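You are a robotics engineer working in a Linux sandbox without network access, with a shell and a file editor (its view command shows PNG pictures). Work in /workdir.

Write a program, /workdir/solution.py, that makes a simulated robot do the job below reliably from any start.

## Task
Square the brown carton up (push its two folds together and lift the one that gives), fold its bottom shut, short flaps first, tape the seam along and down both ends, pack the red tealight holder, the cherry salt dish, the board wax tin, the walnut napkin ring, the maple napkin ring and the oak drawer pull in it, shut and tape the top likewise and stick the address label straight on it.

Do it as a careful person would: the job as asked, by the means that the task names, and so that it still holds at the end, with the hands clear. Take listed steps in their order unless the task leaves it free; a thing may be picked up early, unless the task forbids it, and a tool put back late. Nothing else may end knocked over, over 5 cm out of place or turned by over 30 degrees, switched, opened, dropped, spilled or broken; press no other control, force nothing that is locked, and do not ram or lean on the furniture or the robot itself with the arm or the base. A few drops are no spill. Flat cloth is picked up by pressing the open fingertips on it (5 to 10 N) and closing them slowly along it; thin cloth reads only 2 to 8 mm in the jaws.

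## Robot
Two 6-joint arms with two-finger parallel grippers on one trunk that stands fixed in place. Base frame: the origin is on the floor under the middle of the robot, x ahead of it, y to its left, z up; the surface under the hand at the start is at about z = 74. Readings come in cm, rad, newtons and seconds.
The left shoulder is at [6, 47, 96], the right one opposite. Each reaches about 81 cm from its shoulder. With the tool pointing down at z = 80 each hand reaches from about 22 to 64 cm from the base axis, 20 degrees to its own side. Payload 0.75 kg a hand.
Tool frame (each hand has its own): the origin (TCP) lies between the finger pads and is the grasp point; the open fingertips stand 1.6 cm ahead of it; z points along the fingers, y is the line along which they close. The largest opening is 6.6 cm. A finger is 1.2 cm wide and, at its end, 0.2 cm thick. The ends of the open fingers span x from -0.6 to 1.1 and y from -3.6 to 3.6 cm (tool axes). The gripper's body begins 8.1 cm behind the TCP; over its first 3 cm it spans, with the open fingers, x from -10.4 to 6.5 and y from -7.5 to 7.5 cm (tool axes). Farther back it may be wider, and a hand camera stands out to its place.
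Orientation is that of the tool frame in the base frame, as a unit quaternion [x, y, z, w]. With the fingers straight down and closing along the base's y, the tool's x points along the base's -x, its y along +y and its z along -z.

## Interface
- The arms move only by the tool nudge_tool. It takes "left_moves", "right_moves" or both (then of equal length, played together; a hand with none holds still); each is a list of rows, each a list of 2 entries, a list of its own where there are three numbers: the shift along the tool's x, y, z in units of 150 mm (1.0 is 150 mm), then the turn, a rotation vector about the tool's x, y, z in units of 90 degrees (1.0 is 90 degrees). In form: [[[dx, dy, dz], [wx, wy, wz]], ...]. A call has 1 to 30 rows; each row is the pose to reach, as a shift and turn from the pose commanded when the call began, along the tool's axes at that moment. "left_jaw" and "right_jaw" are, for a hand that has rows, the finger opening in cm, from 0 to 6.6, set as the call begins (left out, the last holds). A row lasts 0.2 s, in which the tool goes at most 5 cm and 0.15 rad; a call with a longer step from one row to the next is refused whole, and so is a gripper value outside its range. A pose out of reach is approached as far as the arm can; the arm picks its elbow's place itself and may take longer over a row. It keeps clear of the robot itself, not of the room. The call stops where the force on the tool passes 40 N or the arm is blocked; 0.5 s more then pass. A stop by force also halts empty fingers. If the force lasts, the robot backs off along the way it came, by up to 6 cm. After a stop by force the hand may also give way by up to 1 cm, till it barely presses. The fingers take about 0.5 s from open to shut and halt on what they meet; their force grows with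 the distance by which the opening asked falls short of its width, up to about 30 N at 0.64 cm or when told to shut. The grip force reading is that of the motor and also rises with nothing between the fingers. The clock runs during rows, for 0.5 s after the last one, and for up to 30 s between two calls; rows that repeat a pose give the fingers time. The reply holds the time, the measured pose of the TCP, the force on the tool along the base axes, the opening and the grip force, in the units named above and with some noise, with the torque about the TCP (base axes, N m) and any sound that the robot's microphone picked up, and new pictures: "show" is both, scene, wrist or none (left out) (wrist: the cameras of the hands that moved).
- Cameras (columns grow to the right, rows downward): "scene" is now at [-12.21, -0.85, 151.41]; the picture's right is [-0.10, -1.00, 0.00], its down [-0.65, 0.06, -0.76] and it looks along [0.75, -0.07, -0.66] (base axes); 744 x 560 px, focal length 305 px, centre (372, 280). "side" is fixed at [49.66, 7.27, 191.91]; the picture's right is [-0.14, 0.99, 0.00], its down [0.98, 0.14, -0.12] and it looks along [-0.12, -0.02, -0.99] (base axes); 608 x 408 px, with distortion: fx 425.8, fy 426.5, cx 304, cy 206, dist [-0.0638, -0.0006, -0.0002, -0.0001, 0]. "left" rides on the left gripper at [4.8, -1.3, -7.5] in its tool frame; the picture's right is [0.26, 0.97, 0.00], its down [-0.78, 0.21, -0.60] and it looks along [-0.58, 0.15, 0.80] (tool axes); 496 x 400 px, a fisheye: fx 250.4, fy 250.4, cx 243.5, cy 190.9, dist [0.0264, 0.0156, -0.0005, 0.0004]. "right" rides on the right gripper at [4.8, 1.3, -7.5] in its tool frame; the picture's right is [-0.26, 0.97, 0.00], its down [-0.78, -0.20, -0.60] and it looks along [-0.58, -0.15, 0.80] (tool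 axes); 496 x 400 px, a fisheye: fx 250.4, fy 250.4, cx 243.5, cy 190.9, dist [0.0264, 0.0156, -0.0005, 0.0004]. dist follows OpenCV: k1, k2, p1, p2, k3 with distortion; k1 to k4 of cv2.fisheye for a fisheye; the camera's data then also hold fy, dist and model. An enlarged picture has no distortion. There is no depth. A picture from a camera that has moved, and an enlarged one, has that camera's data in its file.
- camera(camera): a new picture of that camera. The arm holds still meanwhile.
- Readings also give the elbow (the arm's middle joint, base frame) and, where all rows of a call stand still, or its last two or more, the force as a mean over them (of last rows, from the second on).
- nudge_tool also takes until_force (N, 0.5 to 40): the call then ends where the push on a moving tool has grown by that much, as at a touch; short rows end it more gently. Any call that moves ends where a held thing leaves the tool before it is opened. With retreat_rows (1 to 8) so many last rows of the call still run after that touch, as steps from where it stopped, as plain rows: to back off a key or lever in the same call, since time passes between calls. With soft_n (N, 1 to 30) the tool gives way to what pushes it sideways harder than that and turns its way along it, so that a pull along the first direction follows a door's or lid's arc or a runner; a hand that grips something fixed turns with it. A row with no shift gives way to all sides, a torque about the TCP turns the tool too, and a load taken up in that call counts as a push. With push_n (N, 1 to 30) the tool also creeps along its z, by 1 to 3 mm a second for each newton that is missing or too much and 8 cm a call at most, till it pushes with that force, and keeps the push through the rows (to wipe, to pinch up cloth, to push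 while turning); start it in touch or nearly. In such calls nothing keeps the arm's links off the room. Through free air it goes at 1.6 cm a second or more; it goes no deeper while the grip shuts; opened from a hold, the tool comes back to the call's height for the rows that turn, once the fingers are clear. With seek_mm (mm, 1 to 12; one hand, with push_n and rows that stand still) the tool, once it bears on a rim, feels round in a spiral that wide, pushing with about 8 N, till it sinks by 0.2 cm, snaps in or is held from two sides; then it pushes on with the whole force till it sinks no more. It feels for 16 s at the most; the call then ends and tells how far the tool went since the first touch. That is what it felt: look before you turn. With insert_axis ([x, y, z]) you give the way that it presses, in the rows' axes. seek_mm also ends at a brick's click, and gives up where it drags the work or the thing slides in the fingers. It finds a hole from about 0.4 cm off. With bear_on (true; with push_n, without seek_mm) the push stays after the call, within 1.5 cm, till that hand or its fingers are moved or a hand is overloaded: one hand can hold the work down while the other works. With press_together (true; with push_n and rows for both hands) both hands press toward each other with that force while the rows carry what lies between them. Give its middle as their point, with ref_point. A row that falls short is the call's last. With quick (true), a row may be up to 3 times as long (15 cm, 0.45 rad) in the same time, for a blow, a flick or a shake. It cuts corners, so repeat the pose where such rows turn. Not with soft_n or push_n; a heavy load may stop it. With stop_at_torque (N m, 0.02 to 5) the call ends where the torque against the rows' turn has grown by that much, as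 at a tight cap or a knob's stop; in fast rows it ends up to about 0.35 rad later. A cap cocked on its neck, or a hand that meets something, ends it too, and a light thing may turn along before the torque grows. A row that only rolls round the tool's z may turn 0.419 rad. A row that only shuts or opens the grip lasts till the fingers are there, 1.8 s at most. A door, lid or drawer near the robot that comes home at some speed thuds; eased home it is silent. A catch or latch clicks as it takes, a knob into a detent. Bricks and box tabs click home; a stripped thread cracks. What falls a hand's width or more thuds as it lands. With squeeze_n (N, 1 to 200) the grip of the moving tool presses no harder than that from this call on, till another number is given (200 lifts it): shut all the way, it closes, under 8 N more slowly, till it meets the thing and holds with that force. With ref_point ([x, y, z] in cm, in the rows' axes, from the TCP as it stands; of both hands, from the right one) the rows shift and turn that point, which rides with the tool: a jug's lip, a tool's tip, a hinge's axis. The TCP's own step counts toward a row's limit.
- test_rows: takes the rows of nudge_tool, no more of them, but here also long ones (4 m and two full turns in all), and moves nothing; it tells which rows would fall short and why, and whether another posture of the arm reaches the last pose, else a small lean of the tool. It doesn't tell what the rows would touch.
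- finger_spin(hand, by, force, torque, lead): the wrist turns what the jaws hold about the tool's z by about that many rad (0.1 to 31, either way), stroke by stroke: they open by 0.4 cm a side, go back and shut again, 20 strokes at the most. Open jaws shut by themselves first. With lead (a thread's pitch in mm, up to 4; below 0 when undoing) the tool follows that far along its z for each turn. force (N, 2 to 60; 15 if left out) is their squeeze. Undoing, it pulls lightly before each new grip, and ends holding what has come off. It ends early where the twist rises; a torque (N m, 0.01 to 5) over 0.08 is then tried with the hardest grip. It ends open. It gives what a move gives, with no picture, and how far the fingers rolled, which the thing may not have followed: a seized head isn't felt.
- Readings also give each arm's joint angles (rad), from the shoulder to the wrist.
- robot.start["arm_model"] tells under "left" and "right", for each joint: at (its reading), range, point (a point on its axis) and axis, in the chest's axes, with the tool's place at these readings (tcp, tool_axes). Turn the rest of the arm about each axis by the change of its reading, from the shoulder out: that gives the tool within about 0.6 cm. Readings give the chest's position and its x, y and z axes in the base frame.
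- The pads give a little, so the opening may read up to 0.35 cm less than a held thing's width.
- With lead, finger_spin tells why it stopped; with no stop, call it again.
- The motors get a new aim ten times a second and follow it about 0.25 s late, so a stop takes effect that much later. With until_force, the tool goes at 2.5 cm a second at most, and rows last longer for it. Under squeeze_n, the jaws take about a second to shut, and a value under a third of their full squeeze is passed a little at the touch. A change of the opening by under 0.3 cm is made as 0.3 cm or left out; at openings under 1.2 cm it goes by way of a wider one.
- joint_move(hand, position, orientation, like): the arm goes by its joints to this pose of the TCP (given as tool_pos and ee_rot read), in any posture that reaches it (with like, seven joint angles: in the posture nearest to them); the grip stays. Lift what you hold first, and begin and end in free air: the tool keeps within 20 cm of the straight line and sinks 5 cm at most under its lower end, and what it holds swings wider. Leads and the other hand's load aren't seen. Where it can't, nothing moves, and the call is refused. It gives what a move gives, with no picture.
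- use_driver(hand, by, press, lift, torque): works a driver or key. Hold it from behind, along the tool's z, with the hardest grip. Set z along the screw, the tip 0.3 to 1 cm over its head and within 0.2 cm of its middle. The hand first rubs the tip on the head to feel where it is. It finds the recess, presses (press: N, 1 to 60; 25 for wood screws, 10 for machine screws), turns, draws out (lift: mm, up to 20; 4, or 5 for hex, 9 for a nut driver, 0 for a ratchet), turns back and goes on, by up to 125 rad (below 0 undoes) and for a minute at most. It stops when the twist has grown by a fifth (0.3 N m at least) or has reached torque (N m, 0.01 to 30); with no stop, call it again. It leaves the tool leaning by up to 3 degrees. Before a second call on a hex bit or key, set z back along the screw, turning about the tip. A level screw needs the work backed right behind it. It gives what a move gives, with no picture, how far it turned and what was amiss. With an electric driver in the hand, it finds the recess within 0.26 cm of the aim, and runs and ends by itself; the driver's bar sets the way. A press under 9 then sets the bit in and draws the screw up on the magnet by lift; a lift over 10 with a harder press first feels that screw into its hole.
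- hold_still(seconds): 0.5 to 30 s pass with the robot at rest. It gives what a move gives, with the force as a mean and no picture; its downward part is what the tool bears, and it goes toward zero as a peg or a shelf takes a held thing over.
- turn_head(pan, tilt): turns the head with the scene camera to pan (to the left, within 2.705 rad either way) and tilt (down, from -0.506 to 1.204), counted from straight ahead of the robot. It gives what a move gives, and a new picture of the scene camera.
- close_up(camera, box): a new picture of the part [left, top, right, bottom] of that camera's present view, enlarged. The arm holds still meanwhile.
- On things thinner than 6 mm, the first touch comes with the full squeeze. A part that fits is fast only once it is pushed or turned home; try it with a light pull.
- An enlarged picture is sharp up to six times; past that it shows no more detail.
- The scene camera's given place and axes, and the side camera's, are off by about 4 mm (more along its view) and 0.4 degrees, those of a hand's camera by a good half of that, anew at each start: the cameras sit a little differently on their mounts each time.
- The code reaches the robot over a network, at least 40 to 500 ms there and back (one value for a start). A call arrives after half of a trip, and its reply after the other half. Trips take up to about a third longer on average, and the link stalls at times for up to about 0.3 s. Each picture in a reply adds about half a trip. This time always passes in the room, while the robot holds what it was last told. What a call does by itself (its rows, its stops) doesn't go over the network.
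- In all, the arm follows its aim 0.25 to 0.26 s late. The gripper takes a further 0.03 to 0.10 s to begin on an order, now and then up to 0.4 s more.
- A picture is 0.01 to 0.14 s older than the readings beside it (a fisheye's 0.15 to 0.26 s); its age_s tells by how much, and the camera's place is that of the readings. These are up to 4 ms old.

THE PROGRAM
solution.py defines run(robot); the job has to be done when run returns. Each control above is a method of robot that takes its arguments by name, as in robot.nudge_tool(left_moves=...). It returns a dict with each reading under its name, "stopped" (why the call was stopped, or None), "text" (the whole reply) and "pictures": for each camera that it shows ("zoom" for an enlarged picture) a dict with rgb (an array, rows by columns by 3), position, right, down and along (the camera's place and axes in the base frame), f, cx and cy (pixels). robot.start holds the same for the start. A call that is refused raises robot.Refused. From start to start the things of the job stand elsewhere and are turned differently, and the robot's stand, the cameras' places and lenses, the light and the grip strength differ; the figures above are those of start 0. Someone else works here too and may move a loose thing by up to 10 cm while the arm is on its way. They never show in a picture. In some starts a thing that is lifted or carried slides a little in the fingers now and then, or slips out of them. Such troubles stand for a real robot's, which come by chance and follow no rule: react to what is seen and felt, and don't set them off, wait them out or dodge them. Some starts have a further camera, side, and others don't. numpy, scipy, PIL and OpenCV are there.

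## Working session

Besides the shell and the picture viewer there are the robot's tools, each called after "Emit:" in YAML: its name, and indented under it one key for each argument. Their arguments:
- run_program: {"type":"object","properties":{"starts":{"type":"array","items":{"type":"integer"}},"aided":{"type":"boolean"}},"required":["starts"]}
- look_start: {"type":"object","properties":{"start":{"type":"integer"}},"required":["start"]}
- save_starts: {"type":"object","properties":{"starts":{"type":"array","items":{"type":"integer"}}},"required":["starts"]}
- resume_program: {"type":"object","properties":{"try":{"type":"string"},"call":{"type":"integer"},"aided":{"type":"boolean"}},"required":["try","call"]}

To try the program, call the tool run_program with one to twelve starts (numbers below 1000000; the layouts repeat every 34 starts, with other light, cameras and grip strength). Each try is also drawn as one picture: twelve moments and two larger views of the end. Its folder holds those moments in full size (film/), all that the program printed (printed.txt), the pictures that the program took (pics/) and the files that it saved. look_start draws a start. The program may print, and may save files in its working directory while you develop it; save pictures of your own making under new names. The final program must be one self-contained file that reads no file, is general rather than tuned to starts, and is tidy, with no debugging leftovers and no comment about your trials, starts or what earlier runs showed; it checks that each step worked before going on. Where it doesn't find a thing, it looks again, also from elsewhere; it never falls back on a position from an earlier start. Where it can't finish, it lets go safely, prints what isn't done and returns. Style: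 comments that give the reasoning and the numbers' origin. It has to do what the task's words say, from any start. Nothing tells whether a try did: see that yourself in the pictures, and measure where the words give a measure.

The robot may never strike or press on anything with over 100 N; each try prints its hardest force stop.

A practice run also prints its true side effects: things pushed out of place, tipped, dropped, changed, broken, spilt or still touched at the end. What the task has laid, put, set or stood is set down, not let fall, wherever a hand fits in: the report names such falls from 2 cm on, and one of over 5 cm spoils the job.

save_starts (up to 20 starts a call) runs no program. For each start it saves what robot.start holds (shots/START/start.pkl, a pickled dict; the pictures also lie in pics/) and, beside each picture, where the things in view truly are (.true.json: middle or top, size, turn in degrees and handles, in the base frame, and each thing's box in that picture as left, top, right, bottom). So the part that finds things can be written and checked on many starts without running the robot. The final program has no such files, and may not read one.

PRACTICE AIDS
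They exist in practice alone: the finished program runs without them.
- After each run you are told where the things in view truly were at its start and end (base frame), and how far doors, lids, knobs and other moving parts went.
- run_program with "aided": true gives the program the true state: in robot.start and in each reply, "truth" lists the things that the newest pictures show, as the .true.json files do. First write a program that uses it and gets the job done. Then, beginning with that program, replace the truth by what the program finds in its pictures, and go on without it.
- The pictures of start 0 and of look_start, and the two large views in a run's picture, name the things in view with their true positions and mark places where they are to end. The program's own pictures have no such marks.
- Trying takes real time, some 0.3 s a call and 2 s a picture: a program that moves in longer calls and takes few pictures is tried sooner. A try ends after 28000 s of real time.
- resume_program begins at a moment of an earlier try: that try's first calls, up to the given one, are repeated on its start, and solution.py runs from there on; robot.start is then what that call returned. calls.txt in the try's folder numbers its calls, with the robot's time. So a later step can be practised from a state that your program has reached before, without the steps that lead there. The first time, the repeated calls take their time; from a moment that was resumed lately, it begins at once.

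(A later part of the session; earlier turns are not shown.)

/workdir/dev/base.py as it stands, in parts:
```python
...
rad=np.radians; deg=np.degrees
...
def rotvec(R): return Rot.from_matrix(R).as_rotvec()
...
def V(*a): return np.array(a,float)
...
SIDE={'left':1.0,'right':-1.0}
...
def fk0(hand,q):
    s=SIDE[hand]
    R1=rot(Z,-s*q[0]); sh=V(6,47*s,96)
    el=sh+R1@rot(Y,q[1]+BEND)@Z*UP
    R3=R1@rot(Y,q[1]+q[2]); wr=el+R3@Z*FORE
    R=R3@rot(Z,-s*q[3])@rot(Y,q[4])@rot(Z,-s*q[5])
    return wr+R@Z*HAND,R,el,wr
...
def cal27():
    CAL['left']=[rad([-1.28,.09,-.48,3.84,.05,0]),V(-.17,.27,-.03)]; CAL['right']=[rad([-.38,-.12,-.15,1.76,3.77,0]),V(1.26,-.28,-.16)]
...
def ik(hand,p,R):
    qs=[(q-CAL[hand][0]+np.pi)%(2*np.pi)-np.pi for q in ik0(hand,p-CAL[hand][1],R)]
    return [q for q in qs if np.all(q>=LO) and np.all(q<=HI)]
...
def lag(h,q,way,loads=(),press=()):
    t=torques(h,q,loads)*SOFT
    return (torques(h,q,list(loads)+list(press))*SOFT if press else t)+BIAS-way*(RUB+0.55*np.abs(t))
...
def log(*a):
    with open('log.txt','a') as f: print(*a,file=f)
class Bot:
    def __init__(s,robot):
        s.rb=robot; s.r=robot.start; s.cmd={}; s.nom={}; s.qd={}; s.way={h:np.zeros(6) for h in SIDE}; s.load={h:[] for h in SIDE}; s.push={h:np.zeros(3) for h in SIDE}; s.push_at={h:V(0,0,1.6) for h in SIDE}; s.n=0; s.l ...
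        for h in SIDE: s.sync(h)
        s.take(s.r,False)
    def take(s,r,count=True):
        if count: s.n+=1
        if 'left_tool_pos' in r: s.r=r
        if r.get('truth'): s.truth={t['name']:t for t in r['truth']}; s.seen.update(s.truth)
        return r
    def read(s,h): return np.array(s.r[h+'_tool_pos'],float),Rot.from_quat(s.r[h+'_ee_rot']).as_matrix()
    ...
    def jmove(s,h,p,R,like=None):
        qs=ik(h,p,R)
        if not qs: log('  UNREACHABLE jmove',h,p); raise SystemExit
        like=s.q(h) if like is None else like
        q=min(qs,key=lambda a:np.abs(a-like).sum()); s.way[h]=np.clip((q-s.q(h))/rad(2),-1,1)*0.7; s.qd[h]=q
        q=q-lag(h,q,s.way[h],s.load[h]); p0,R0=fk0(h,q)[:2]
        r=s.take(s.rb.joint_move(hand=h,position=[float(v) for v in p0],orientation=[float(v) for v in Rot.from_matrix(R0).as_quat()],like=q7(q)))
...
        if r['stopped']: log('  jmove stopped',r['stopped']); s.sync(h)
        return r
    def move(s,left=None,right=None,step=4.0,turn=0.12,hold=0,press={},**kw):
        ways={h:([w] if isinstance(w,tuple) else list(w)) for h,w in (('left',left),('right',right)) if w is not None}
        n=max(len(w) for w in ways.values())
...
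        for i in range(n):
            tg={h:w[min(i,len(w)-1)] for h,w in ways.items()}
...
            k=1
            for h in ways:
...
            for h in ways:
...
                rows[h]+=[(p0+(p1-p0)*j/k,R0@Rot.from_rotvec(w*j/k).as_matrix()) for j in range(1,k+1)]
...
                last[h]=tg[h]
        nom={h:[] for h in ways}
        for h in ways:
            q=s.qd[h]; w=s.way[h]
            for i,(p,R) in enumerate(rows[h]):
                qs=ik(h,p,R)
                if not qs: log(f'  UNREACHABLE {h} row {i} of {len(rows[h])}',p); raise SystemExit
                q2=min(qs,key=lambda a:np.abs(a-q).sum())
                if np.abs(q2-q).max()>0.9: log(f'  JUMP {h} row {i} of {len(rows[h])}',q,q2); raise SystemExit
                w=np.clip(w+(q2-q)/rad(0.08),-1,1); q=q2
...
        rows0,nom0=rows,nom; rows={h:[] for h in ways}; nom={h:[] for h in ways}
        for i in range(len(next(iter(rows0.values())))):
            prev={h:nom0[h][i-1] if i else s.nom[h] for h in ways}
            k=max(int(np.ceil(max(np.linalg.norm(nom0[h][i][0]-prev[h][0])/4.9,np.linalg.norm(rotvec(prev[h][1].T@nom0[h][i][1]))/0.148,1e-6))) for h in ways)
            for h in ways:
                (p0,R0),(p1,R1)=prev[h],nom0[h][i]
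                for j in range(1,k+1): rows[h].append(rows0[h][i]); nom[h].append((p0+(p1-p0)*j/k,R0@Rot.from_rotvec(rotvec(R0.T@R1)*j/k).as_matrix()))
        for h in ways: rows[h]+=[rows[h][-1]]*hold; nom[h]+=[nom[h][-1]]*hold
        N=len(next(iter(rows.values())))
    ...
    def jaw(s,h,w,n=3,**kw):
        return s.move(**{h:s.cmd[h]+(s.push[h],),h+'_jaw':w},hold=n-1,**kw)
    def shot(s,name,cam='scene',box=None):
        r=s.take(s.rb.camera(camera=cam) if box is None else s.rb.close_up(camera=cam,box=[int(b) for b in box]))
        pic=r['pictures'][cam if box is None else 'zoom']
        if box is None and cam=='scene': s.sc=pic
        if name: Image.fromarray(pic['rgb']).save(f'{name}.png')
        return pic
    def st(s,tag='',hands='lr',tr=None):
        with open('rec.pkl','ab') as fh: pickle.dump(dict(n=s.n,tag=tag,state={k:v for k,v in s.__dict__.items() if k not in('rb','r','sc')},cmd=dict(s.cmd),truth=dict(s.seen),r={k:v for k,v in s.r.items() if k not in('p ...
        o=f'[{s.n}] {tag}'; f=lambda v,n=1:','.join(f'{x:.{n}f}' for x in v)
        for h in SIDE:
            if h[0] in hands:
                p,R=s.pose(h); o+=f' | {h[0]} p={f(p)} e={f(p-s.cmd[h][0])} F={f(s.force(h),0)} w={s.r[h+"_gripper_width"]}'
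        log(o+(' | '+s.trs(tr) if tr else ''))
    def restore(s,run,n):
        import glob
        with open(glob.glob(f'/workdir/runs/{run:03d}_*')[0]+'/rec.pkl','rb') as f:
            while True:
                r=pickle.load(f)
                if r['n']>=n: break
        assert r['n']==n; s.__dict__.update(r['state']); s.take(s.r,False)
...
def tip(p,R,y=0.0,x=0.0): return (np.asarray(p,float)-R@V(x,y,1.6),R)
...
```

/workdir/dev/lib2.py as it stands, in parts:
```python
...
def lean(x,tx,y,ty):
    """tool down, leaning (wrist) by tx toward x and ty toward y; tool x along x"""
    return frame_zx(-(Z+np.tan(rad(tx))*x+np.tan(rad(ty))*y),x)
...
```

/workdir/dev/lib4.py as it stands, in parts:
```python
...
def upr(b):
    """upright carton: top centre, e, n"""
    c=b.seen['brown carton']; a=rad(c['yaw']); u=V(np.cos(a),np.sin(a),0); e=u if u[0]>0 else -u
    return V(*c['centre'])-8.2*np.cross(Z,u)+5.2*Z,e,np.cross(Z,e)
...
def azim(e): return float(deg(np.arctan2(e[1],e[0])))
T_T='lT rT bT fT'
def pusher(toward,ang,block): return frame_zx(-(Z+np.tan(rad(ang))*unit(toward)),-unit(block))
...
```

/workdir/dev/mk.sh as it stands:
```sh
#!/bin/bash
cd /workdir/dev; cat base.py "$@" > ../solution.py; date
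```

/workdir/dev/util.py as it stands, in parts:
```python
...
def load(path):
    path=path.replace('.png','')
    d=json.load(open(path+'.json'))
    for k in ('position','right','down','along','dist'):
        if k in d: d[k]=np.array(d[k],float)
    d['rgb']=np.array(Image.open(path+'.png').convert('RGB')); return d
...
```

```bash
cd /workdir/dev; python3 - <<'E'
s=open('base.py').read()
a=s.index("    def move(s,left=None"); z=s.index("        rows0,nom0=rows,nom;")
new='''    def move(s,left=None,right=None,step=4.0,turn=0.12,hold=0,press={},**kw):
        ways={h:([w] if isinstance(w,tuple) else list(w)) for h,w in (('left',left),('right',right)) if w is not None}
        n=max(len(w) for w in ways.values())
        rows={h:[] for h in ways}; push={h:[] for h in ways}; last={h:s.cmd[h]+(s.push[h],) for h in ways}
        for i in range(n):
            tg={h:w[min(i,len(w)-1)] for h,w in ways.items()}
            tg={h:(np.asarray(t[0],float),last[h][1] if t[1] is None else t[1],t[2] if len(t)>2 else np.zeros(3)) for h,t in tg.items()}
            k=1
            for h in ways:
                k=max(k,int(np.ceil(max(np.linalg.norm(tg[h][0]-last[h][0])/step,np.linalg.norm(tg[h][2]-last[h][2])/step/4)-1e-6)),int(np.ceil(np.linalg.norm(rotvec(last[h][1].T@tg[h][1]))/turn-1e-6)))
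            for h in ways:
                p0,R0,F0=last[h]; p1,R1,F1=tg[h]; w=rotvec(R0.T@R1)
                rows[h]+=[(p0+(p1-p0)*j/k,R0@Rot.from_rotvec(w*j/k).as_matrix()) for j in range(1,k+1)]
                push[h]+=[F0+(F1-F0)*j/k for j in range(1,k+1)]
                last[h]=tg[h]
        nom={h:[] for h in ways}
        for h in ways:
            q=s.qd[h]; w=s.way[h]
            for i,(p,R) in enumerate(rows[h]):
                qs=ik(h,p,R)
                if not qs: log(f'  UNREACHABLE {h} row {i} of {len(rows[h])}',p); raise SystemExit
                q2=min(qs,key=lambda a:np.abs(a-q).sum())
                if np.abs(q2-q).max()>0.9: log(f'  JUMP {h} row {i} of {len(rows[h])}',q,q2); raise SystemExit
                w=np.clip(w+(q2-q)/rad(0.08),-1,1); q=q2
                nom[h].append(fk0(h,q-lag(h,q,w,s.load[h],press.get(h,[])+[(push[h][i],s.push_at[h])]))[:2])
            s.qd[h]=q; s.way[h]=w; s.push[h]=last[h][2]
'''
s=s[:a]+new+s[z:]
s=s.replace("s.n=0; s.lenient","s.push={h:np.zeros(3) for h in SIDE}; s.push_at={h:V(0,0,1.6) for h in SIDE}; s.n=0; s.lenient")
s=s.replace("s.cmd[h]=(np.array(p,float),R); s.nom[h]=(p0,R0)","s.cmd[h]=(np.array(p,float),R); s.nom[h]=(p0,R0); s.push[h]=np.zeros(3)")
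s=s.replace("return s.move(**{h:s.cmd[h],h+'_jaw':w}","return s.move(**{h:s.cmd[h]+(s.push[h],),h+'_jaw':w}")
open('base.py','w').write(s)
E
cat > lib5.py <<'E'
PARK={'left':V(30,27,108),'right':V(32,-27,108)}
NAT=V(0.8,0.5,1,0,1.5,0)
def on_flap(al,r,F):
    """(inward, up) of the fingertip on a flap's outer face at angle al, and of the flap's push on it"""
    a=rad(al); out=V(-np.cos(a),np.sin(a)); return r*V(np.sin(a),np.cos(a))+0.35*out,F*out
def short_flaps(b,c,e,n,far=150,wait=4,T=T_T):
    def S(sg,P,F,l):
        R=lean(sg*-n,15,sg*e,l)
        return tip(c+sg*(e*(11.17-P[0])+2.5*n)+Z*(P[1]-0.6),R)+(-sg*e*F[0]+Z*F[1],)
    def go(P,**kw): b.move(left=[S(-1,p,F,ll) for p,F,lr,ll in P],right=[S(1,p,F,lr) for p,F,lr,ll in P],**kw)
    N=V(0,0); L0,R0=S(-1,(-2.8,6.3),N,15),S(1,(-2.8,6.3),N,-10)
    b.jmove('left',L0[0]+10*Z+6*n,L0[1],like=NAT); b.jmove('right',PARK['right'],R0[1],like=NAT)
    b.move(left=(L0[0]+5*Z,L0[1]),right=[(R0[0]-10*n+5*Z,R0[1]),(R0[0]+4*Z,R0[1])],left_jaw=0,right_jaw=0)
    go([((-2.8,6.3),N,-10,15)]); b.st('pre',tr=T)
    for al,r,F,lr,ll in [(-3,6.3,0,-8,15),(10,6.3,8,-3,15),(35,6.3,7,5,16),(65,6.2,7,12,18),(90,5.6,7,14,18),(115,5,6,9,10),(far-8,4.6,6,3,3),(far+2,4.4,7,0,0)]:
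        go([on_flap(al,r,F)+(lr,ll)],step=1); b.st(f'{al}',tr=T)
    b.take(b.rb.hold_still(seconds=wait)); b.st('held',tr=T)
    go([((3.5,-1),N,3,5),((3,5),N,3,10),((3,9),N,-8,15)],step=1.5); b.st('free',tr=T)
    b.move(left=(b.cmd['left'][0]+8*Z+6*n,None),right=(b.cmd['right'][0]+6*Z-10*n,None))
def long_flaps(b,c,e,n,start=0,T=T_T):
    def S(sg,P,F,l):
        return tip(c+sg*n*(8.2-P[0])+Z*(P[1]-0.2),pusher(sg*n,l,n if sg>0 else 0.6*e-n))+(-sg*n*F[0]+Z*F[1],)
    def go(P,**kw): return b.move(left=[S(1,*p) for p in P],right=[S(-1,*p) for p in P],**kw)
    N=V(0,0); P0=on_flap(start,6.5,0)[0]+V(-3.2,0); l0=30-0.6*start
    for h,sg in (('left',1),('right',-1)):
        p,R=S(sg,P0+V(-1,12),N,l0)[:2]; b.jmove(h,p,R,like=NAT)
    go([(P0,N,l0)],left_jaw=0,right_jaw=0); b.st('pre',tr=T)
    for al,r,F in [(start,6.5,0),(start+12,6.5,4),(max(start+30,0),6.5,7),(35,6.5,8),(60,6.5,8),(80,6.3,8),(90,6.3,10)]:
        go([on_flap(al,r,F)+(30-0.6*min(al,0),)],step=1); b.st(f'{al}',tr=T)
    b.take(b.rb.hold_still(seconds=5))
    go([((4.5,4),N,30),((2,8),N,30),((0,14),N,30)],step=1.5); b.st('back',tr=T)
E
cat > e22.py <<'E'
def run(robot):
    cal27(); b=Bot(robot); b.restore(59,189); b.heard=[]
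    b.shot(None); c,e,n=upr(b); log(c,azim(e))
    short_flaps(b,c,e,n,140,25); b.shot('g1','scene',b.bx)
    b.take(b.rb.hold_still(seconds=10)); b.st('later',tr=T_T)
    c,e,n=upr(b); long_flaps(b,c,e,n,-47); b.shot('g2','scene',b.bx); b.st('end',tr='all')
E
./mk.sh lib2.py lib3.py lib4.py lib5.py e22.py; python3 mock.py 59 189
```

```text
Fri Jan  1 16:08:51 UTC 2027
mock ok
```

Emit:
resume_program:
  try: "059_start27"
  call: 264
  aided: true

```text
start 27: the program ran to its end; ended at 644 s after 20 calls; force stops 0; side effects: none; picture: runs/060_start27/film.png
truly, at the start (base frame, cm): brown carton middle [37.0, 18.4, 74.2], turned -89.0 degrees; red tealight holder middle [51.9, 47.2, 76.9], turned -100.0 degrees; brown carton inside top [32.6, 18.3, 82.3], turned -89.0 degrees; cherry salt dish middle [33.2, 41.6, 76.7], turned -100.0 degrees; board wax tin middle [50.4, 38.6, 76.3], turned -100.0 degrees; walnut napkin ring middle [34.8, 50.3, 76.7], turned -100.0 degrees; maple napkin ring middle [41.8, 40.1, 76.7], turned -100.0 degrees; oak drawer pull middle [43.4, 48.7, 76.9], turned -100.0 degrees; address label middle [49.7, -41.0, 81.5], turned -90.0 degrees; brown carton back bottom flap middle [28.3, 2.2, 75.1], turned to 0.0 degrees (shut 90.0, open 0.0); brown carton back wall middle [37.4, 2.4, 75.1], turned to 178.0 degrees (shut 90.0, open 0.0); brown carton back top flap middle [46.5, 2.6, 75.1], turned to 0.0 degrees (shut 90.0, open 0.0); brown carton front bottom flap middle [27.9, 18.2, 74.2], turned to 0.0 degrees (shut 90.0, open 0.0); brown carton left bottom flap middle [28.2, 21.2, 74.8], turned to 0.0 degrees (shut 90.0, open 0.0); brown carton left wall middle [37.0, 21.4, 74.8], turned to 2.0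 degrees (shut 90.0, open 0.0); brown carton front top flap middle [46.2, 18.6, 74.2], turned to 0.0 degrees (shut 90.0, open 0.0)
truly, at the end (base frame, cm): brown carton middle [31.4, -7.1, 79.2], turned 151.0 degrees; red tealight holder middle [37.7, 3.4, 76.0], turned -121.0 degrees; brown carton inside top [35.4, 0.0, 74.8], turned 151.0 degrees; cherry salt dish middle [32.1, 6.8, 76.2], turned -155.0 degrees; board wax tin middle [42.3, 0.1, 75.9], turned -139.0 degrees; walnut napkin ring middle [28.6, 0.1, 76.2], turned -164.0 degrees; maple napkin ring middle [39.1, -5.8, 76.2], turned -130.0 degrees; oak drawer pull middle [33.8, -3.0, 76.1], turned -148.0 degrees; address label middle [49.7, -41.0, 81.5], turned -90.0 degrees; brown carton back top flap middle [40.9, 9.8, 87.1], turned to -47.5 degrees (shut 90.0, open 0.0); brown carton front top flap middle [29.9, -9.7, 87.1], turned to -46.7 degrees (shut 90.0, open 0.0); brown carton back wall middle [39.4, 7.1, 79.2], turned to 89.9 degrees (shut 90.0, open 0.0); brown carton right top flap middle [29.1, 3.5, 84.3], turned to 84.3 degrees (shut 90.0, open 0.0); brown carton left top flap middle [41.6, -3.4, 84.3], turned to 84.3 degrees (shut 90.0, open 0.0); brown carton right wall middle [25.6, 5.5, 79.2], turned to 90.1 degrees (shut 90.0, open 0.0); brown carton back bottom flap middle [37.4, 3.6, 74.2], turned to 90.0 degrees (shut 90.0, open 0.0)
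truly, parts that move: brown carton back bottom flap turns from 90 (shut) to 0 (open) degrees: 0 at the start, 0 to 90.2 on the way, 90 at the end; brown carton back wall turns from 90 (shut) to 0 (open) degrees: 178 at the start, 89.9 to 178 on the way, 89.9 at the end; brown carton back top flap turns from 90 (shut) to 0 (open) degrees: 0 at the start, -85.4 to 0.2 on the way, -47.5 at the end; brown carton front bottom flap turns from 90 (shut) to 0 (open) degrees: 0 at the start, 0 to 90.2 on the way, 90 at the end; brown carton left bottom flap turns from 90 (shut) to 0 (open) degrees: 0 at the start, 0 to 89.9 on the way, 89.7 at the end; brown carton left wall turns from 90 (shut) to 0 (open) degrees: 2 at the start, 2 to 90.1 on the way, 90.1 at the end; brown carton front top flap turns from 90 (shut) to 0 (open) degrees: 0 at the start, -84.2 to 1.4 on the way, -46.7 at the end; brown carton right top flap turns from 90 (shut) to 0 (open) degrees: -0 at the start, -0 to 138.9 on the way, 84.3 at the end
```

```bash
cd /workdir; dev/L 200; rm -f /tmp/m.png; python3 dev/util.py 2 400 'g*.png'
```

```text
runs/060_start27
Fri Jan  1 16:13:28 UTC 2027
[35.4  0.  84.4] -29.999999999999996
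[194] pre | l p=22.0,5.4,91.7 e=0.1,0.1,0.2 F=0,-1,1 w=0.0 | r p=48.4,-5.0,91.7 e=0.1,0.0,0.1 F=1,1,1 w=0.0 | C [31.3, -7.1, 79.2] yaw 150 tilt 90 bT=-48 fT=-47 lT=0 rT=-0
[195] -3 | l p=23.6,4.4,91.6 e=-0.1,0.1,0.0 F=-2,3,-0 w=0.0 | r p=46.8,-4.2,91.8 e=0.3,-0.2,0.2 F=7,6,-0 w=0.0 | C [31.3, -7.1, 79.2] yaw 150 tilt 90 bT=-48 fT=-47 lT=2 rT=-0
[196] 10 | l p=24.9,3.7,91.5 e=-0.0,0.1,-0.0 F=-6,6,-1 w=0.0 | r p=44.9,-3.1,91.9 e=-0.5,0.3,0.3 F=1,-3,-3 w=0.0 | C [31.1, -6.9, 79.3] yaw 150 tilt 90 bT=-48 fT=-47 lT=15 rT=13
[197] 35 | l p=27.1,2.2,90.6 e=-0.0,-0.1,-0.1 F=-6,5,-0 w=0.0 | r p=42.9,-2.1,90.5 e=-0.5,0.1,-0.2 F=4,1,4 w=0.0 | C [31.4, -7.2, 79.2] yaw 151 tilt 90 bT=-48 fT=-47 lT=40 rT=36
[198] 65 | l p=28.9,1.3,88.2 e=-0.1,0.0,0.0 F=-4,4,5 w=0.0 | r p=41.5,-1.3,88.1 e=-0.2,-0.1,-0.2 F=3,-0,4 w=0.0 | C [31.5, -7.2, 79.2] yaw 151 tilt 90 bT=-48 fT=-47 lT=68 rT=66
[199] 90 | l p=29.3,1.2,85.6 e=0.2,0.0,-0.0 F=2,-3,5 w=0.0 | r p=41.1,-1.1,85.4 e=-0.4,0.1,-0.3 F=1,2,4 w=0.0 | C [31.5, -7.2, 79.2] yaw 151 tilt 90 bT=-48 fT=-47 lT=94 rT=92
[200] 115 | l p=28.7,1.7,83.5 e=0.2,0.1,-0.0 F=2,2,2 w=0.0 | r p=41.6,-1.3,83.3 e=-0.7,0.2,-0.3 F=-2,2,3 w=0.0 | C [31.5, -7.2, 79.2] yaw 151 tilt 90 lT=116 rT=116
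[201] 132 | l p=27.8,2.1,82.5 e=0.0,0.1,-0.0 F=0,2,2 w=0.0 | r p=42.5,-1.8,82.3 e=-0.5,0.2,-0.2 F=-2,2,3 w=0.0 | C [31.5, -7.2, 79.2] yaw 151 tilt 90 lT=132 rT=135
[202] 142 | l p=27.6,2.3,82.3 e=0.3,0.0,0.2 F=3,-0,3 w=0.0 | r p=43.0,-2.0,81.9 e=-0.5,0.3,-0.2 F=-5,3,7 w=0.0 | C [31.4, -7.2, 79.2] yaw 151 tilt 90 lT=139 rT=139
[203] held | l p=27.6,2.3,82.3 e=0.3,0.0,0.2 F=4,1,5 w=0.0 | r p=43.0,-2.0,81.9 e=-0.5,0.3,-0.2 F=-6,1,8 w=0.0 | C [31.4, -7.2, 79.2] yaw 151 tilt 90 lT=139 rT=139
[204] free | l p=26.9,2.7,94.1 e=0.0,0.2,-0.2 F=2,-3,-3 w=0.0 | r p=43.2,-2.1,94.5 e=-0.1,0.1,0.1 F=-0,1,-2 w=0.0 | C [31.4, -7.1, 79.2] yaw 151 tilt 90 bT=-48 fT=-47 lT=84 rT=84
[207] later | l p=30.0,7.7,102.8 e=0.1,0.0,0.6 F=0,-1,-1 w=0.0 | r p=38.2,-10.9,100.4 e=-0.1,-0.1,0.0 F=2,3,0 w=0.0 | C [31.4, -7.1, 79.2] yaw 151 tilt 90 bT=-48 fT=-47 lT=84 rT=84
  JUMP right row 0 of 4 [ 0.99 -0.44  2.49  0.71  0.04  1.51] [ 0.99 -0.36  2.55  2.22  0.03 -0.  ]
1
```

View /tmp/m.png

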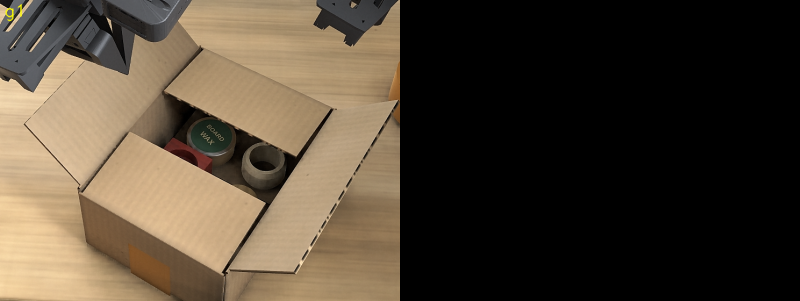

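```bash
cd /workdir/dev; sed -i 's/l0=30-0.6\*start/l0=32/; s/+(30-0.6\*min(al,0),)/+(32,)/' lib5.py
cat > e22.py <<'E'
def run(robot):
    cal27(); b=Bot(robot); b.restore(60,207); b.heard=[]
    c,e,n=upr(b); long_flaps(b,c,e,n,-47); b.shot('g2','scene',b.bx); b.st('end',tr='all')
E
./mk.sh lib2.py lib3.py lib4.py lib5.py e22.py; python3 mock.py 60 207
```

```text
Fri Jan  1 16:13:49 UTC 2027
mock ok
```

Emit:
resume_program:
  try: "060_start27"
  call: 282
  aided: true

```text
start 27: the program ran to its end; ended at 665 s after 13 calls; force stops 0; side effects: none; picture: runs/061_start27/film.png
truly, at the start (base frame, cm): brown carton middle [37.0, 18.4, 74.2], turned -89.0 degrees; red tealight holder middle [51.9, 47.2, 76.9], turned -100.0 degrees; brown carton inside top [32.6, 18.3, 82.3], turned -89.0 degrees; cherry salt dish middle [33.2, 41.6, 76.7], turned -100.0 degrees; board wax tin middle [50.4, 38.6, 76.3], turned -100.0 degrees; walnut napkin ring middle [34.8, 50.3, 76.7], turned -100.0 degrees; maple napkin ring middle [41.8, 40.1, 76.7], turned -100.0 degrees; oak drawer pull middle [43.4, 48.7, 76.9], turned -100.0 degrees; address label middle [49.7, -41.0, 81.5], turned -90.0 degrees; brown carton back bottom flap middle [28.3, 2.2, 75.1], turned to 0.0 degrees (shut 90.0, open 0.0); brown carton back wall middle [37.4, 2.4, 75.1], turned to 178.0 degrees (shut 90.0, open 0.0); brown carton back top flap middle [46.5, 2.6, 75.1], turned to 0.0 degrees (shut 90.0, open 0.0); brown carton front bottom flap middle [27.9, 18.2, 74.2], turned to 0.0 degrees (shut 90.0, open 0.0); brown carton left bottom flap middle [28.2, 21.2, 74.8], turned to 0.0 degrees (shut 90.0, open 0.0); brown carton left wall middle [37.0, 21.4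, 74.8], turned to 2.0 degrees (shut 90.0, open 0.0); brown carton front top flap middle [46.2, 18.6, 74.2], turned to 0.0 degrees (shut 90.0, open 0.0)
truly, at the end (base frame, cm): brown carton middle [31.1, -7.2, 79.2], turned 149.0 degrees; red tealight holder middle [37.7, 3.1, 76.1], turned -123.0 degrees; brown carton inside top [35.3, -0.2, 74.8], turned 149.0 degrees; cherry salt dish middle [32.2, 6.6, 76.2], turned -157.0 degrees; board wax tin middle [42.2, -0.5, 75.9], turned -141.0 degrees; walnut napkin ring middle [28.5, 0.1, 76.2], turned -166.0 degrees; maple napkin ring middle [38.9, -6.2, 76.2], turned -132.0 degrees; oak drawer pull middle [33.6, -3.3, 76.1], turned -150.0 degrees; address label middle [49.7, -41.0, 81.5], turned -90.0 degrees; brown carton front top flap middle [32.7, -4.5, 86.8], turned to 52.1 degrees (shut 90.0, open 0.0); brown carton back top flap middle [37.9, 4.0, 86.8], turned to 52.1 degrees (shut 90.0, open 0.0); brown carton left top flap middle [41.4, -3.9, 84.1], turned to 87.3 degrees (shut 90.0, open 0.0); brown carton right top flap middle [29.2, 3.4, 84.1], turned to 87.3 degrees (shut 90.0, open 0.0); brown carton back wall middle [39.5, 6.8, 79.2], turned to 90.1 degrees (shut 90.0, open 0.0); brown carton left wall middle [44.9, -6.0, 79.2], turned to 89.9 degrees (shut 90.0, open 0.0); brown carton right wall middle [25.7, 5.6, 79.2], turned to 89.9 degrees (shut 90.0, open 0.0)
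truly, parts that move: brown carton back bottom flap turns from 90 (shut) to 0 (open) degrees: 0 at the start, 0 to 90 on the way, 90 at the end; brown carton back wall turns from 90 (shut) to 0 (open) degrees: 178 at the start, 89.9 to 178 on the way, 90.1 at the end; brown carton back top flap turns from 90 (shut) to 0 (open) degrees: 0 at the start, -47.6 to 90.3 on the way, 52.1 at the end; brown carton front bottom flap turns from 90 (shut) to 0 (open) degrees: 0 at the start, 0 to 90 on the way, 90 at the end; brown carton left bottom flap turns from 90 (shut) to 0 (open) degrees: 0 at the start, 0 to 89.8 on the way, 89.7 at the end; brown carton left wall turns from 90 (shut) to 0 (open) degrees: 2 at the start, 2 to 90.1 on the way, 89.9 at the end; brown carton front top flap turns from 90 (shut) to 0 (open) degrees: 0 at the start, -46.8 to 90.3 on the way, 52.1 at the end; brown carton right top flap turns from 90 (shut) to 0 (open) degrees: -0 at the start, -0 to 138.9 on the way, 87.3 at the end
```

```bash
cd /workdir; dev/L 200; rm -f /tmp/m.png; python3 dev/util.py 1 400 'g*.png'
```

```text
runs/061_start27
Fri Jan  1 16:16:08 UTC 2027
[210] pre | l p=43.7,15.2,90.0 e=-0.1,0.1,0.2 F=1,-1,2 w=0.0 | r p=27.1,-15.1,89.8 e=0.0,-0.1,0.1 F=0,1,2 w=0.0 | C [31.4, -7.1, 79.2] yaw 151 tilt 90 bT=-48 fT=-47 lT=84 rT=84
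[211] -47 | l p=42.9,13.2,89.9 e=0.7,0.9,0.2 F=-4,7,2 w=0.0 | r p=28.6,-12.3,89.8 e=0.0,-0.1,0.0 F=-2,-5,2 w=0.0 | C [31.3, -7.1, 79.2] yaw 150 tilt 90 bT=-44 fT=-35 lT=84 rT=84
[212] -35 | l p=41.7,11.4,91.2 e=-0.0,-0.1,0.5 F=1,1,-3 w=0.0 | r p=29.2,-11.3,90.8 e=0.1,0.0,0.1 F=-2,-4,-2 w=0.0 | C [31.1, -7.6, 79.3] yaw 151 tilt 90 bT=-29 fT=-21 lT=84 rT=84
[213] 0 | l p=39.2,7.7,92.4 e=-0.8,-0.5,0.3 F=1,1,-0 w=0.0 | r p=31.0,-8.1,92.3 e=0.1,0.1,0.2 F=-3,-5,0 w=0.0 | C [31.0, -7.7, 79.2] yaw 150 tilt 90 bT=6 fT=11 lT=84 rT=84
[214] 35 | l p=37.7,4.9,90.8 e=-0.4,-0.1,-0.2 F=-3,8,0 w=0.0 | r p=32.6,-5.0,90.9 e=-0.1,-0.1,-0.2 F=-3,-7,0 w=0.0 | C [31.1, -7.3, 79.2] yaw 149 tilt 90 bT=38 fT=38 lT=86 rT=86
[215] 60 | l p=36.9,3.2,89.1 e=-0.2,-0.0,-0.0 F=-2,6,4 w=0.0 | r p=33.6,-3.4,88.8 e=-0.0,-0.3,-0.3 F=-4,-6,2 w=0.0 | C [31.1, -7.3, 79.2] yaw 149 tilt 90 bT=59 fT=62 lT=88 rT=88
[216] 80 | l p=36.5,2.4,87.0 e=-0.3,-0.2,-0.0 F=1,-2,5 w=0.0 | r p=34.0,-2.7,86.6 e=0.0,-0.2,-0.4 F=-2,-6,6 w=0.0 | C [31.1, -7.3, 79.2] yaw 149 tilt 90 bT=80 fT=83 lT=89 rT=89
[217] 90 | l p=36.5,2.4,85.9 e=-0.3,-0.1,-0.0 F=2,-1,13 w=0.0 | r p=34.1,-2.6,85.8 e=0.0,-0.2,-0.1 F=-4,-7,14 w=0.0 | C [31.1, -7.2, 79.2] yaw 149 tilt 90 bT=90 fT=90 lT=90 rT=90
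[219] back | l p=39.7,7.9,99.9 e=-0.0,-0.0,0.3 F=4,-2,-0 w=0.0 | r p=31.0,-7.8,99.6 e=-0.0,-0.0,0.0 F=0,1,-2 w=0.0 | C [31.1, -7.2, 79.2] yaw 149 tilt 90 bT=52 fT=52 lT=87 rT=87
[220] end | l p=39.7,7.9,99.9 e=-0.0,-0.0,0.3 F=4,-2,-0 w=0.0 | r p=31.0,-7.8,99.6 e=-0.0,-0.0,0.0 F=0,1,-2 w=0.0 | C [31.1, -7.2, 79.2] yaw 149 tilt 90 bT=52 bw=90 fT=52 lT=87 lw=90 rT=87 rw=90
1
```

View /tmp/m.png

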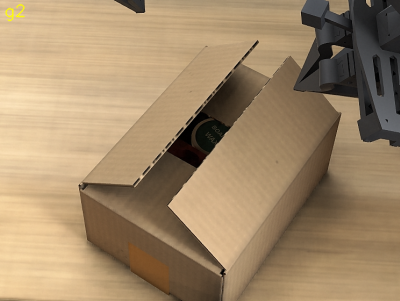

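```bash
cd /workdir
cut -c1-170 runs/054_start27/log.txt; echo; cut -c1-150 runs/053_start27/log.txt | tail -32
```

```text
   TCP in gun frame [-20.33  -3.3    0.62] slant 34 yaw -2 w 2.17 M [0.01, 0.1, 0.15]
[21] (7.5, -6, 105) y5  (12.7,-0.6,-7.2) p95 w2.32 yaw5 lean2 e=[ 1.31 -1.51 -0.01]
[22] (7.5, -3.5, 105) y5  (12.6,-0.8,-4.9) p95 w2.32 yaw5 lean1 e=[ 1.22 -1.46 -0.16]
[23] (13.8, -6, 88) y0  (13.9,0.5,-6.5) p88 w2.17 yaw1 lean1 e=[ 0.02  0.07 -0.25]
[24] (7.5, -6, 105) y-5  (12.8,0.1,-7.3) p95 w2.28 yaw-5 lean2 e=[ 1.48 -1.5   0.21]
[25] (7.5, -3.5, 105) y-5  (12.6,-0.5,-5.1) p96 w2.3 yaw-5 lean1 e=[ 1.4  -1.65 -0.18]
[26] (13.8, -6, 88) y0  (13.9,0.5,-6.6) p88 w2.17 yaw0 lean1 e=[ 0.03  0.07 -0.19]
[27] (7.5, -6, 113) y0  (12.6,-0.1,-8.0) p103 w2.3 yaw1 lean3 e=[ 1.48 -1.64  0.15]
[28] (7.5, -3.5, 113) y0  (12.5,-0.5,-5.8) p103 w2.31 yaw1 lean2 e=[ 1.44 -1.79 -0.15]
[29] (13.8, -6, 88) y0  (13.9,0.9,-7.0) p88 w2.17 yaw0 lean3 e=[-0.04  0.08 -0.28]
[30] (7.5, -6, 113) y5  (12.8,0.4,-8.2) p102 w2.32 yaw6 lean5 e=[ 1.38 -1.5   0.23]
[31] (7.5, -3.5, 113) y5  (12.7,-0.1,-6.1) p102 w2.32 yaw6 lean4 e=[ 1.27 -1.62 -0.13]
[32] (13.8, -6, 88) y0  (13.6,1.1,-7.1) p89 w2.17 yaw0 lean4 e=[-0.01 -0.03 -0.23]
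[33] (6, -6, 118) y5  (12.7,0.5,-9.4) p103 w2.44 yaw6 lean6 e=[ 1.63 -1.81  0.25]
[34] (6, -3.5, 118) y5  (12.8,-0.0,-7.4) p102 w2.44 yaw7 lean5 e=[ 1.51 -1.97 -0.14]
[35] (13.8, -6, 88) y0  (13.7,1.6,-7.5) p88 w2.17 yaw0 lean5 e=[ 0.    0.02 -0.29]
[36] (6, 0.3, 118) y5 r (12.6,0.6,-3.6) p102 w2.46 yaw7 lean6 e=[ 1.46 -1.66  0.05]
[37] (8.5, 1.6, 102) y2.5  (12.6,1.5,-0.8) p92 w2.39 yaw4 lean6 e=[ 0.51 -0.53  0.  ]
[38] (6.5, 1.2, 90) y0  (12.6,1.0,-0.8) p79 w2.37 yaw0 lean6 e=[ 1.46 -1.39 -0.37]
[39] (4, 0.4, 78) y0 rr (12.3,1.2,0.4) p64 w2.38 yaw-2 lean6 e=[ 2.26 -1.82  0.34]
[40] (2, 0, 70) y0 r (7.0,2.3,1.4) p58 w2.39 yaw-3 lean6 e=[ 0.19 -0.33  1.33]
[44] (-5, 0, 60) y0 rr (-0.1,1.8,1.4) p48 w2.39 yaw-4 lean4 e=[ 0.27 -0.24  0.53]
[45] (-11, 0, 45) y0 r (-7.7,2.6,1.4) p37 w2.28 yaw-5 lean5 e=[0.17 0.03 0.55]
[46] (-12.5, 0, 38) y0  (-9.8,2.6,1.4) p33 w2.24 yaw-5 lean5 e=[0.24 0.11 0.79]
[47] (-13.5, 0, 34) y0  (-10.8,2.6,1.4) p29 w2.21 yaw-6 lean4 e=[0.28 0.14 0.74]
[48] (-13, -0.8, 32) y0  (-10.5,2.5,1.4) p26 w2.21 yaw-7 lean3 e=[-0.26  0.08  1.03]
[49] (-10.3, -0.8, 30) y0  (-8.1,2.6,1.3) p25 w2.21 yaw-7 lean4 e=[-0.14  0.14  1.22]
[50] (-10.3, -3, 30) y0  (-6.9,3.3,1.4) p18 w2.27 yaw-9 lean3 e=[-0.11  0.3   1.34]
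[51] (-10.3, -5.5, 30) y0  (-6.0,3.2,1.4) p12 w2.41 yaw-9 lean1 e=[-0.27  0.43  1.62]
[52] (-14, -5.5, 32) y0 r (-8.4,2.1,1.5) p13 w2.53 yaw-6 lean1 e=[0.51 0.06 1.25]
[53] (-16, 6, 70) y0 r (-16.4,0.8,4.0) p73 w2.18 yaw-1 lean4 e=[ 0.09 -0.11 -0.04]
[55] away rigid -16.8,3.0 roller -17.1,-20.7,1.1 p 73 lean 5 | l p=42.0,3.5,94.0 e=0.2,-0.4,1.5 F=0,-1,12 w=0.0 | r p=11.4,-14.7,115.6 e=0.2,-0.1,0.0 F=-1,2,-3 w=2.18 | C
[61] gun back | r p=37.2,-28.6,104.4 e=-0.2,-0.0,0.0 F=1,0,-2 w=4.96
[64] look | l p=36.2,22.0,106.1 e=0.2,0.0,0.1 F=-0,1,-1 w=0.0 | r p=53.1,-11.6,94.4 e=-0.1,0.2,0.1 F=1,1,2 w=4.96

   TCP in gun frame [-21.07  -3.16   0.96] slant 38 yaw 5 w 2.37 M [0.2, 0.21, 0.23]
  text: right hand out of reach, approached as far as the arm can: row 2 (row 2: the arm would meet the robot's body; short by 0.9 cm and 0.0 rad)
N[-1.  0.] p30 i2.0: (-12.7,-2.2) p32 w2.37 yaw0 lean1 roll:r(-12.7,-5.3) p32 w2.37 yaw-0 lean1 3: 4.5: 6: 9:s 12:
N[-1.  0.] p12 i2.0: r(-12.5,-1.5) p13 w2.37 yaw0 lean2 roll:r(-11.9,-4.6) p13 w2.35 yaw2 lean2 4.5: 8:
N[0. 1.] p70 i0.25: (6.2,1.4) p67 w2.24 yaw0 lean-0 roll:(3.8,1.4) p65 w2.18 yaw-0 lean0 3: 4.5: 6: 9: 12:
N[0. 1.] p70 i0.5: (6.9,1.4) p65 w2.18 yaw-0 lean2 roll:(4.0,1.4) p65 w2.18 yaw-1 lean2 3: 4.5: 6: 9: 12:
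N[0. 1.] p70 i0.9: (7.2,1.4) p64 w2.18 yaw-1 lean3 roll:(4.7,1.4) p63 w2.18 yaw-1 lean1 3: 4.5: 6: 9: 12:
N[0. 1.] p100 i0.9: r(-0.2,1.4) p95 w2.17 yaw1 lean3 roll:r(-2.8,1.5) p94 w2.16 yaw2 lean3 3: 4.5: 6: 9: 12:s
N[0. 1.] p115 i1.1: r(-3.8,1.4) p114 w2.18 yaw2 lean1 roll:(-6.3,1.3) p113 w2.21 yaw2 lean-0 3: 4.5: 6: 9: 12:s
N[0. 1.] p125 i1.4: r(-6.5,1.5) p127 w2.23 yaw2 lean-0 roll:r(-9.4,1.4) p126 w2.24 yaw2 lean-0 3: 4.5: 6: 9: 12:s
[117] end | l p=41.9,3.4,94.0 e=0.1,-0.5,1.5 F=-0,-0,12 w=0.0 | r p=43.5,-5.6,120.9 e=1.0,-0.3,-0.3 F=-4,-4,-9 w=2.17
```

```bash
cd /workdir; ls runs/053_start27/film runs/054_start27/film | head -30 | tr '\n' ' '; grep -h "robot's body\|would meet" runs/*/log.txt | cut -c1-200 | head; grep -n "would meet" -B3 runs/05[0-3]*/log.txt | cut -c1-230 | head -20
```

```text
runs/053_start27/film: 00_176s.png 01_186s.png 02_210s.png 03_222s.png 04_237s.png 05_249s.png 06_263s.png 07_277s.png 08_291s.png 09_308s.png 10_343s.png 11_360s.png  runs/054_start27/film: 00_176s.png 01_186s.png 02_198s.png 03_210s.png 04_213s.png 05_226s.png 06_253s.png 07_269s.png 08_284s.png 09_301s.png 10_318s.png 11_321s.png   text: right hand out of reach, approached as far as the arm can: row 2 (row 2: the arm would meet the robot's body; short by 0.9 cm and 0.0 rad)
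runs/053_start27/log.txt-1-   TCP in gun frame [-21.07  -3.16   0.96] slant 38 yaw 5 w 2.37 M [0.2, 0.21, 0.23]
runs/053_start27/log.txt:2:  text: right hand out of reach, approached as far as the arm can: row 2 (row 2: the arm would meet the robot's body; short by 0.9 cm and 0.0 rad)
```

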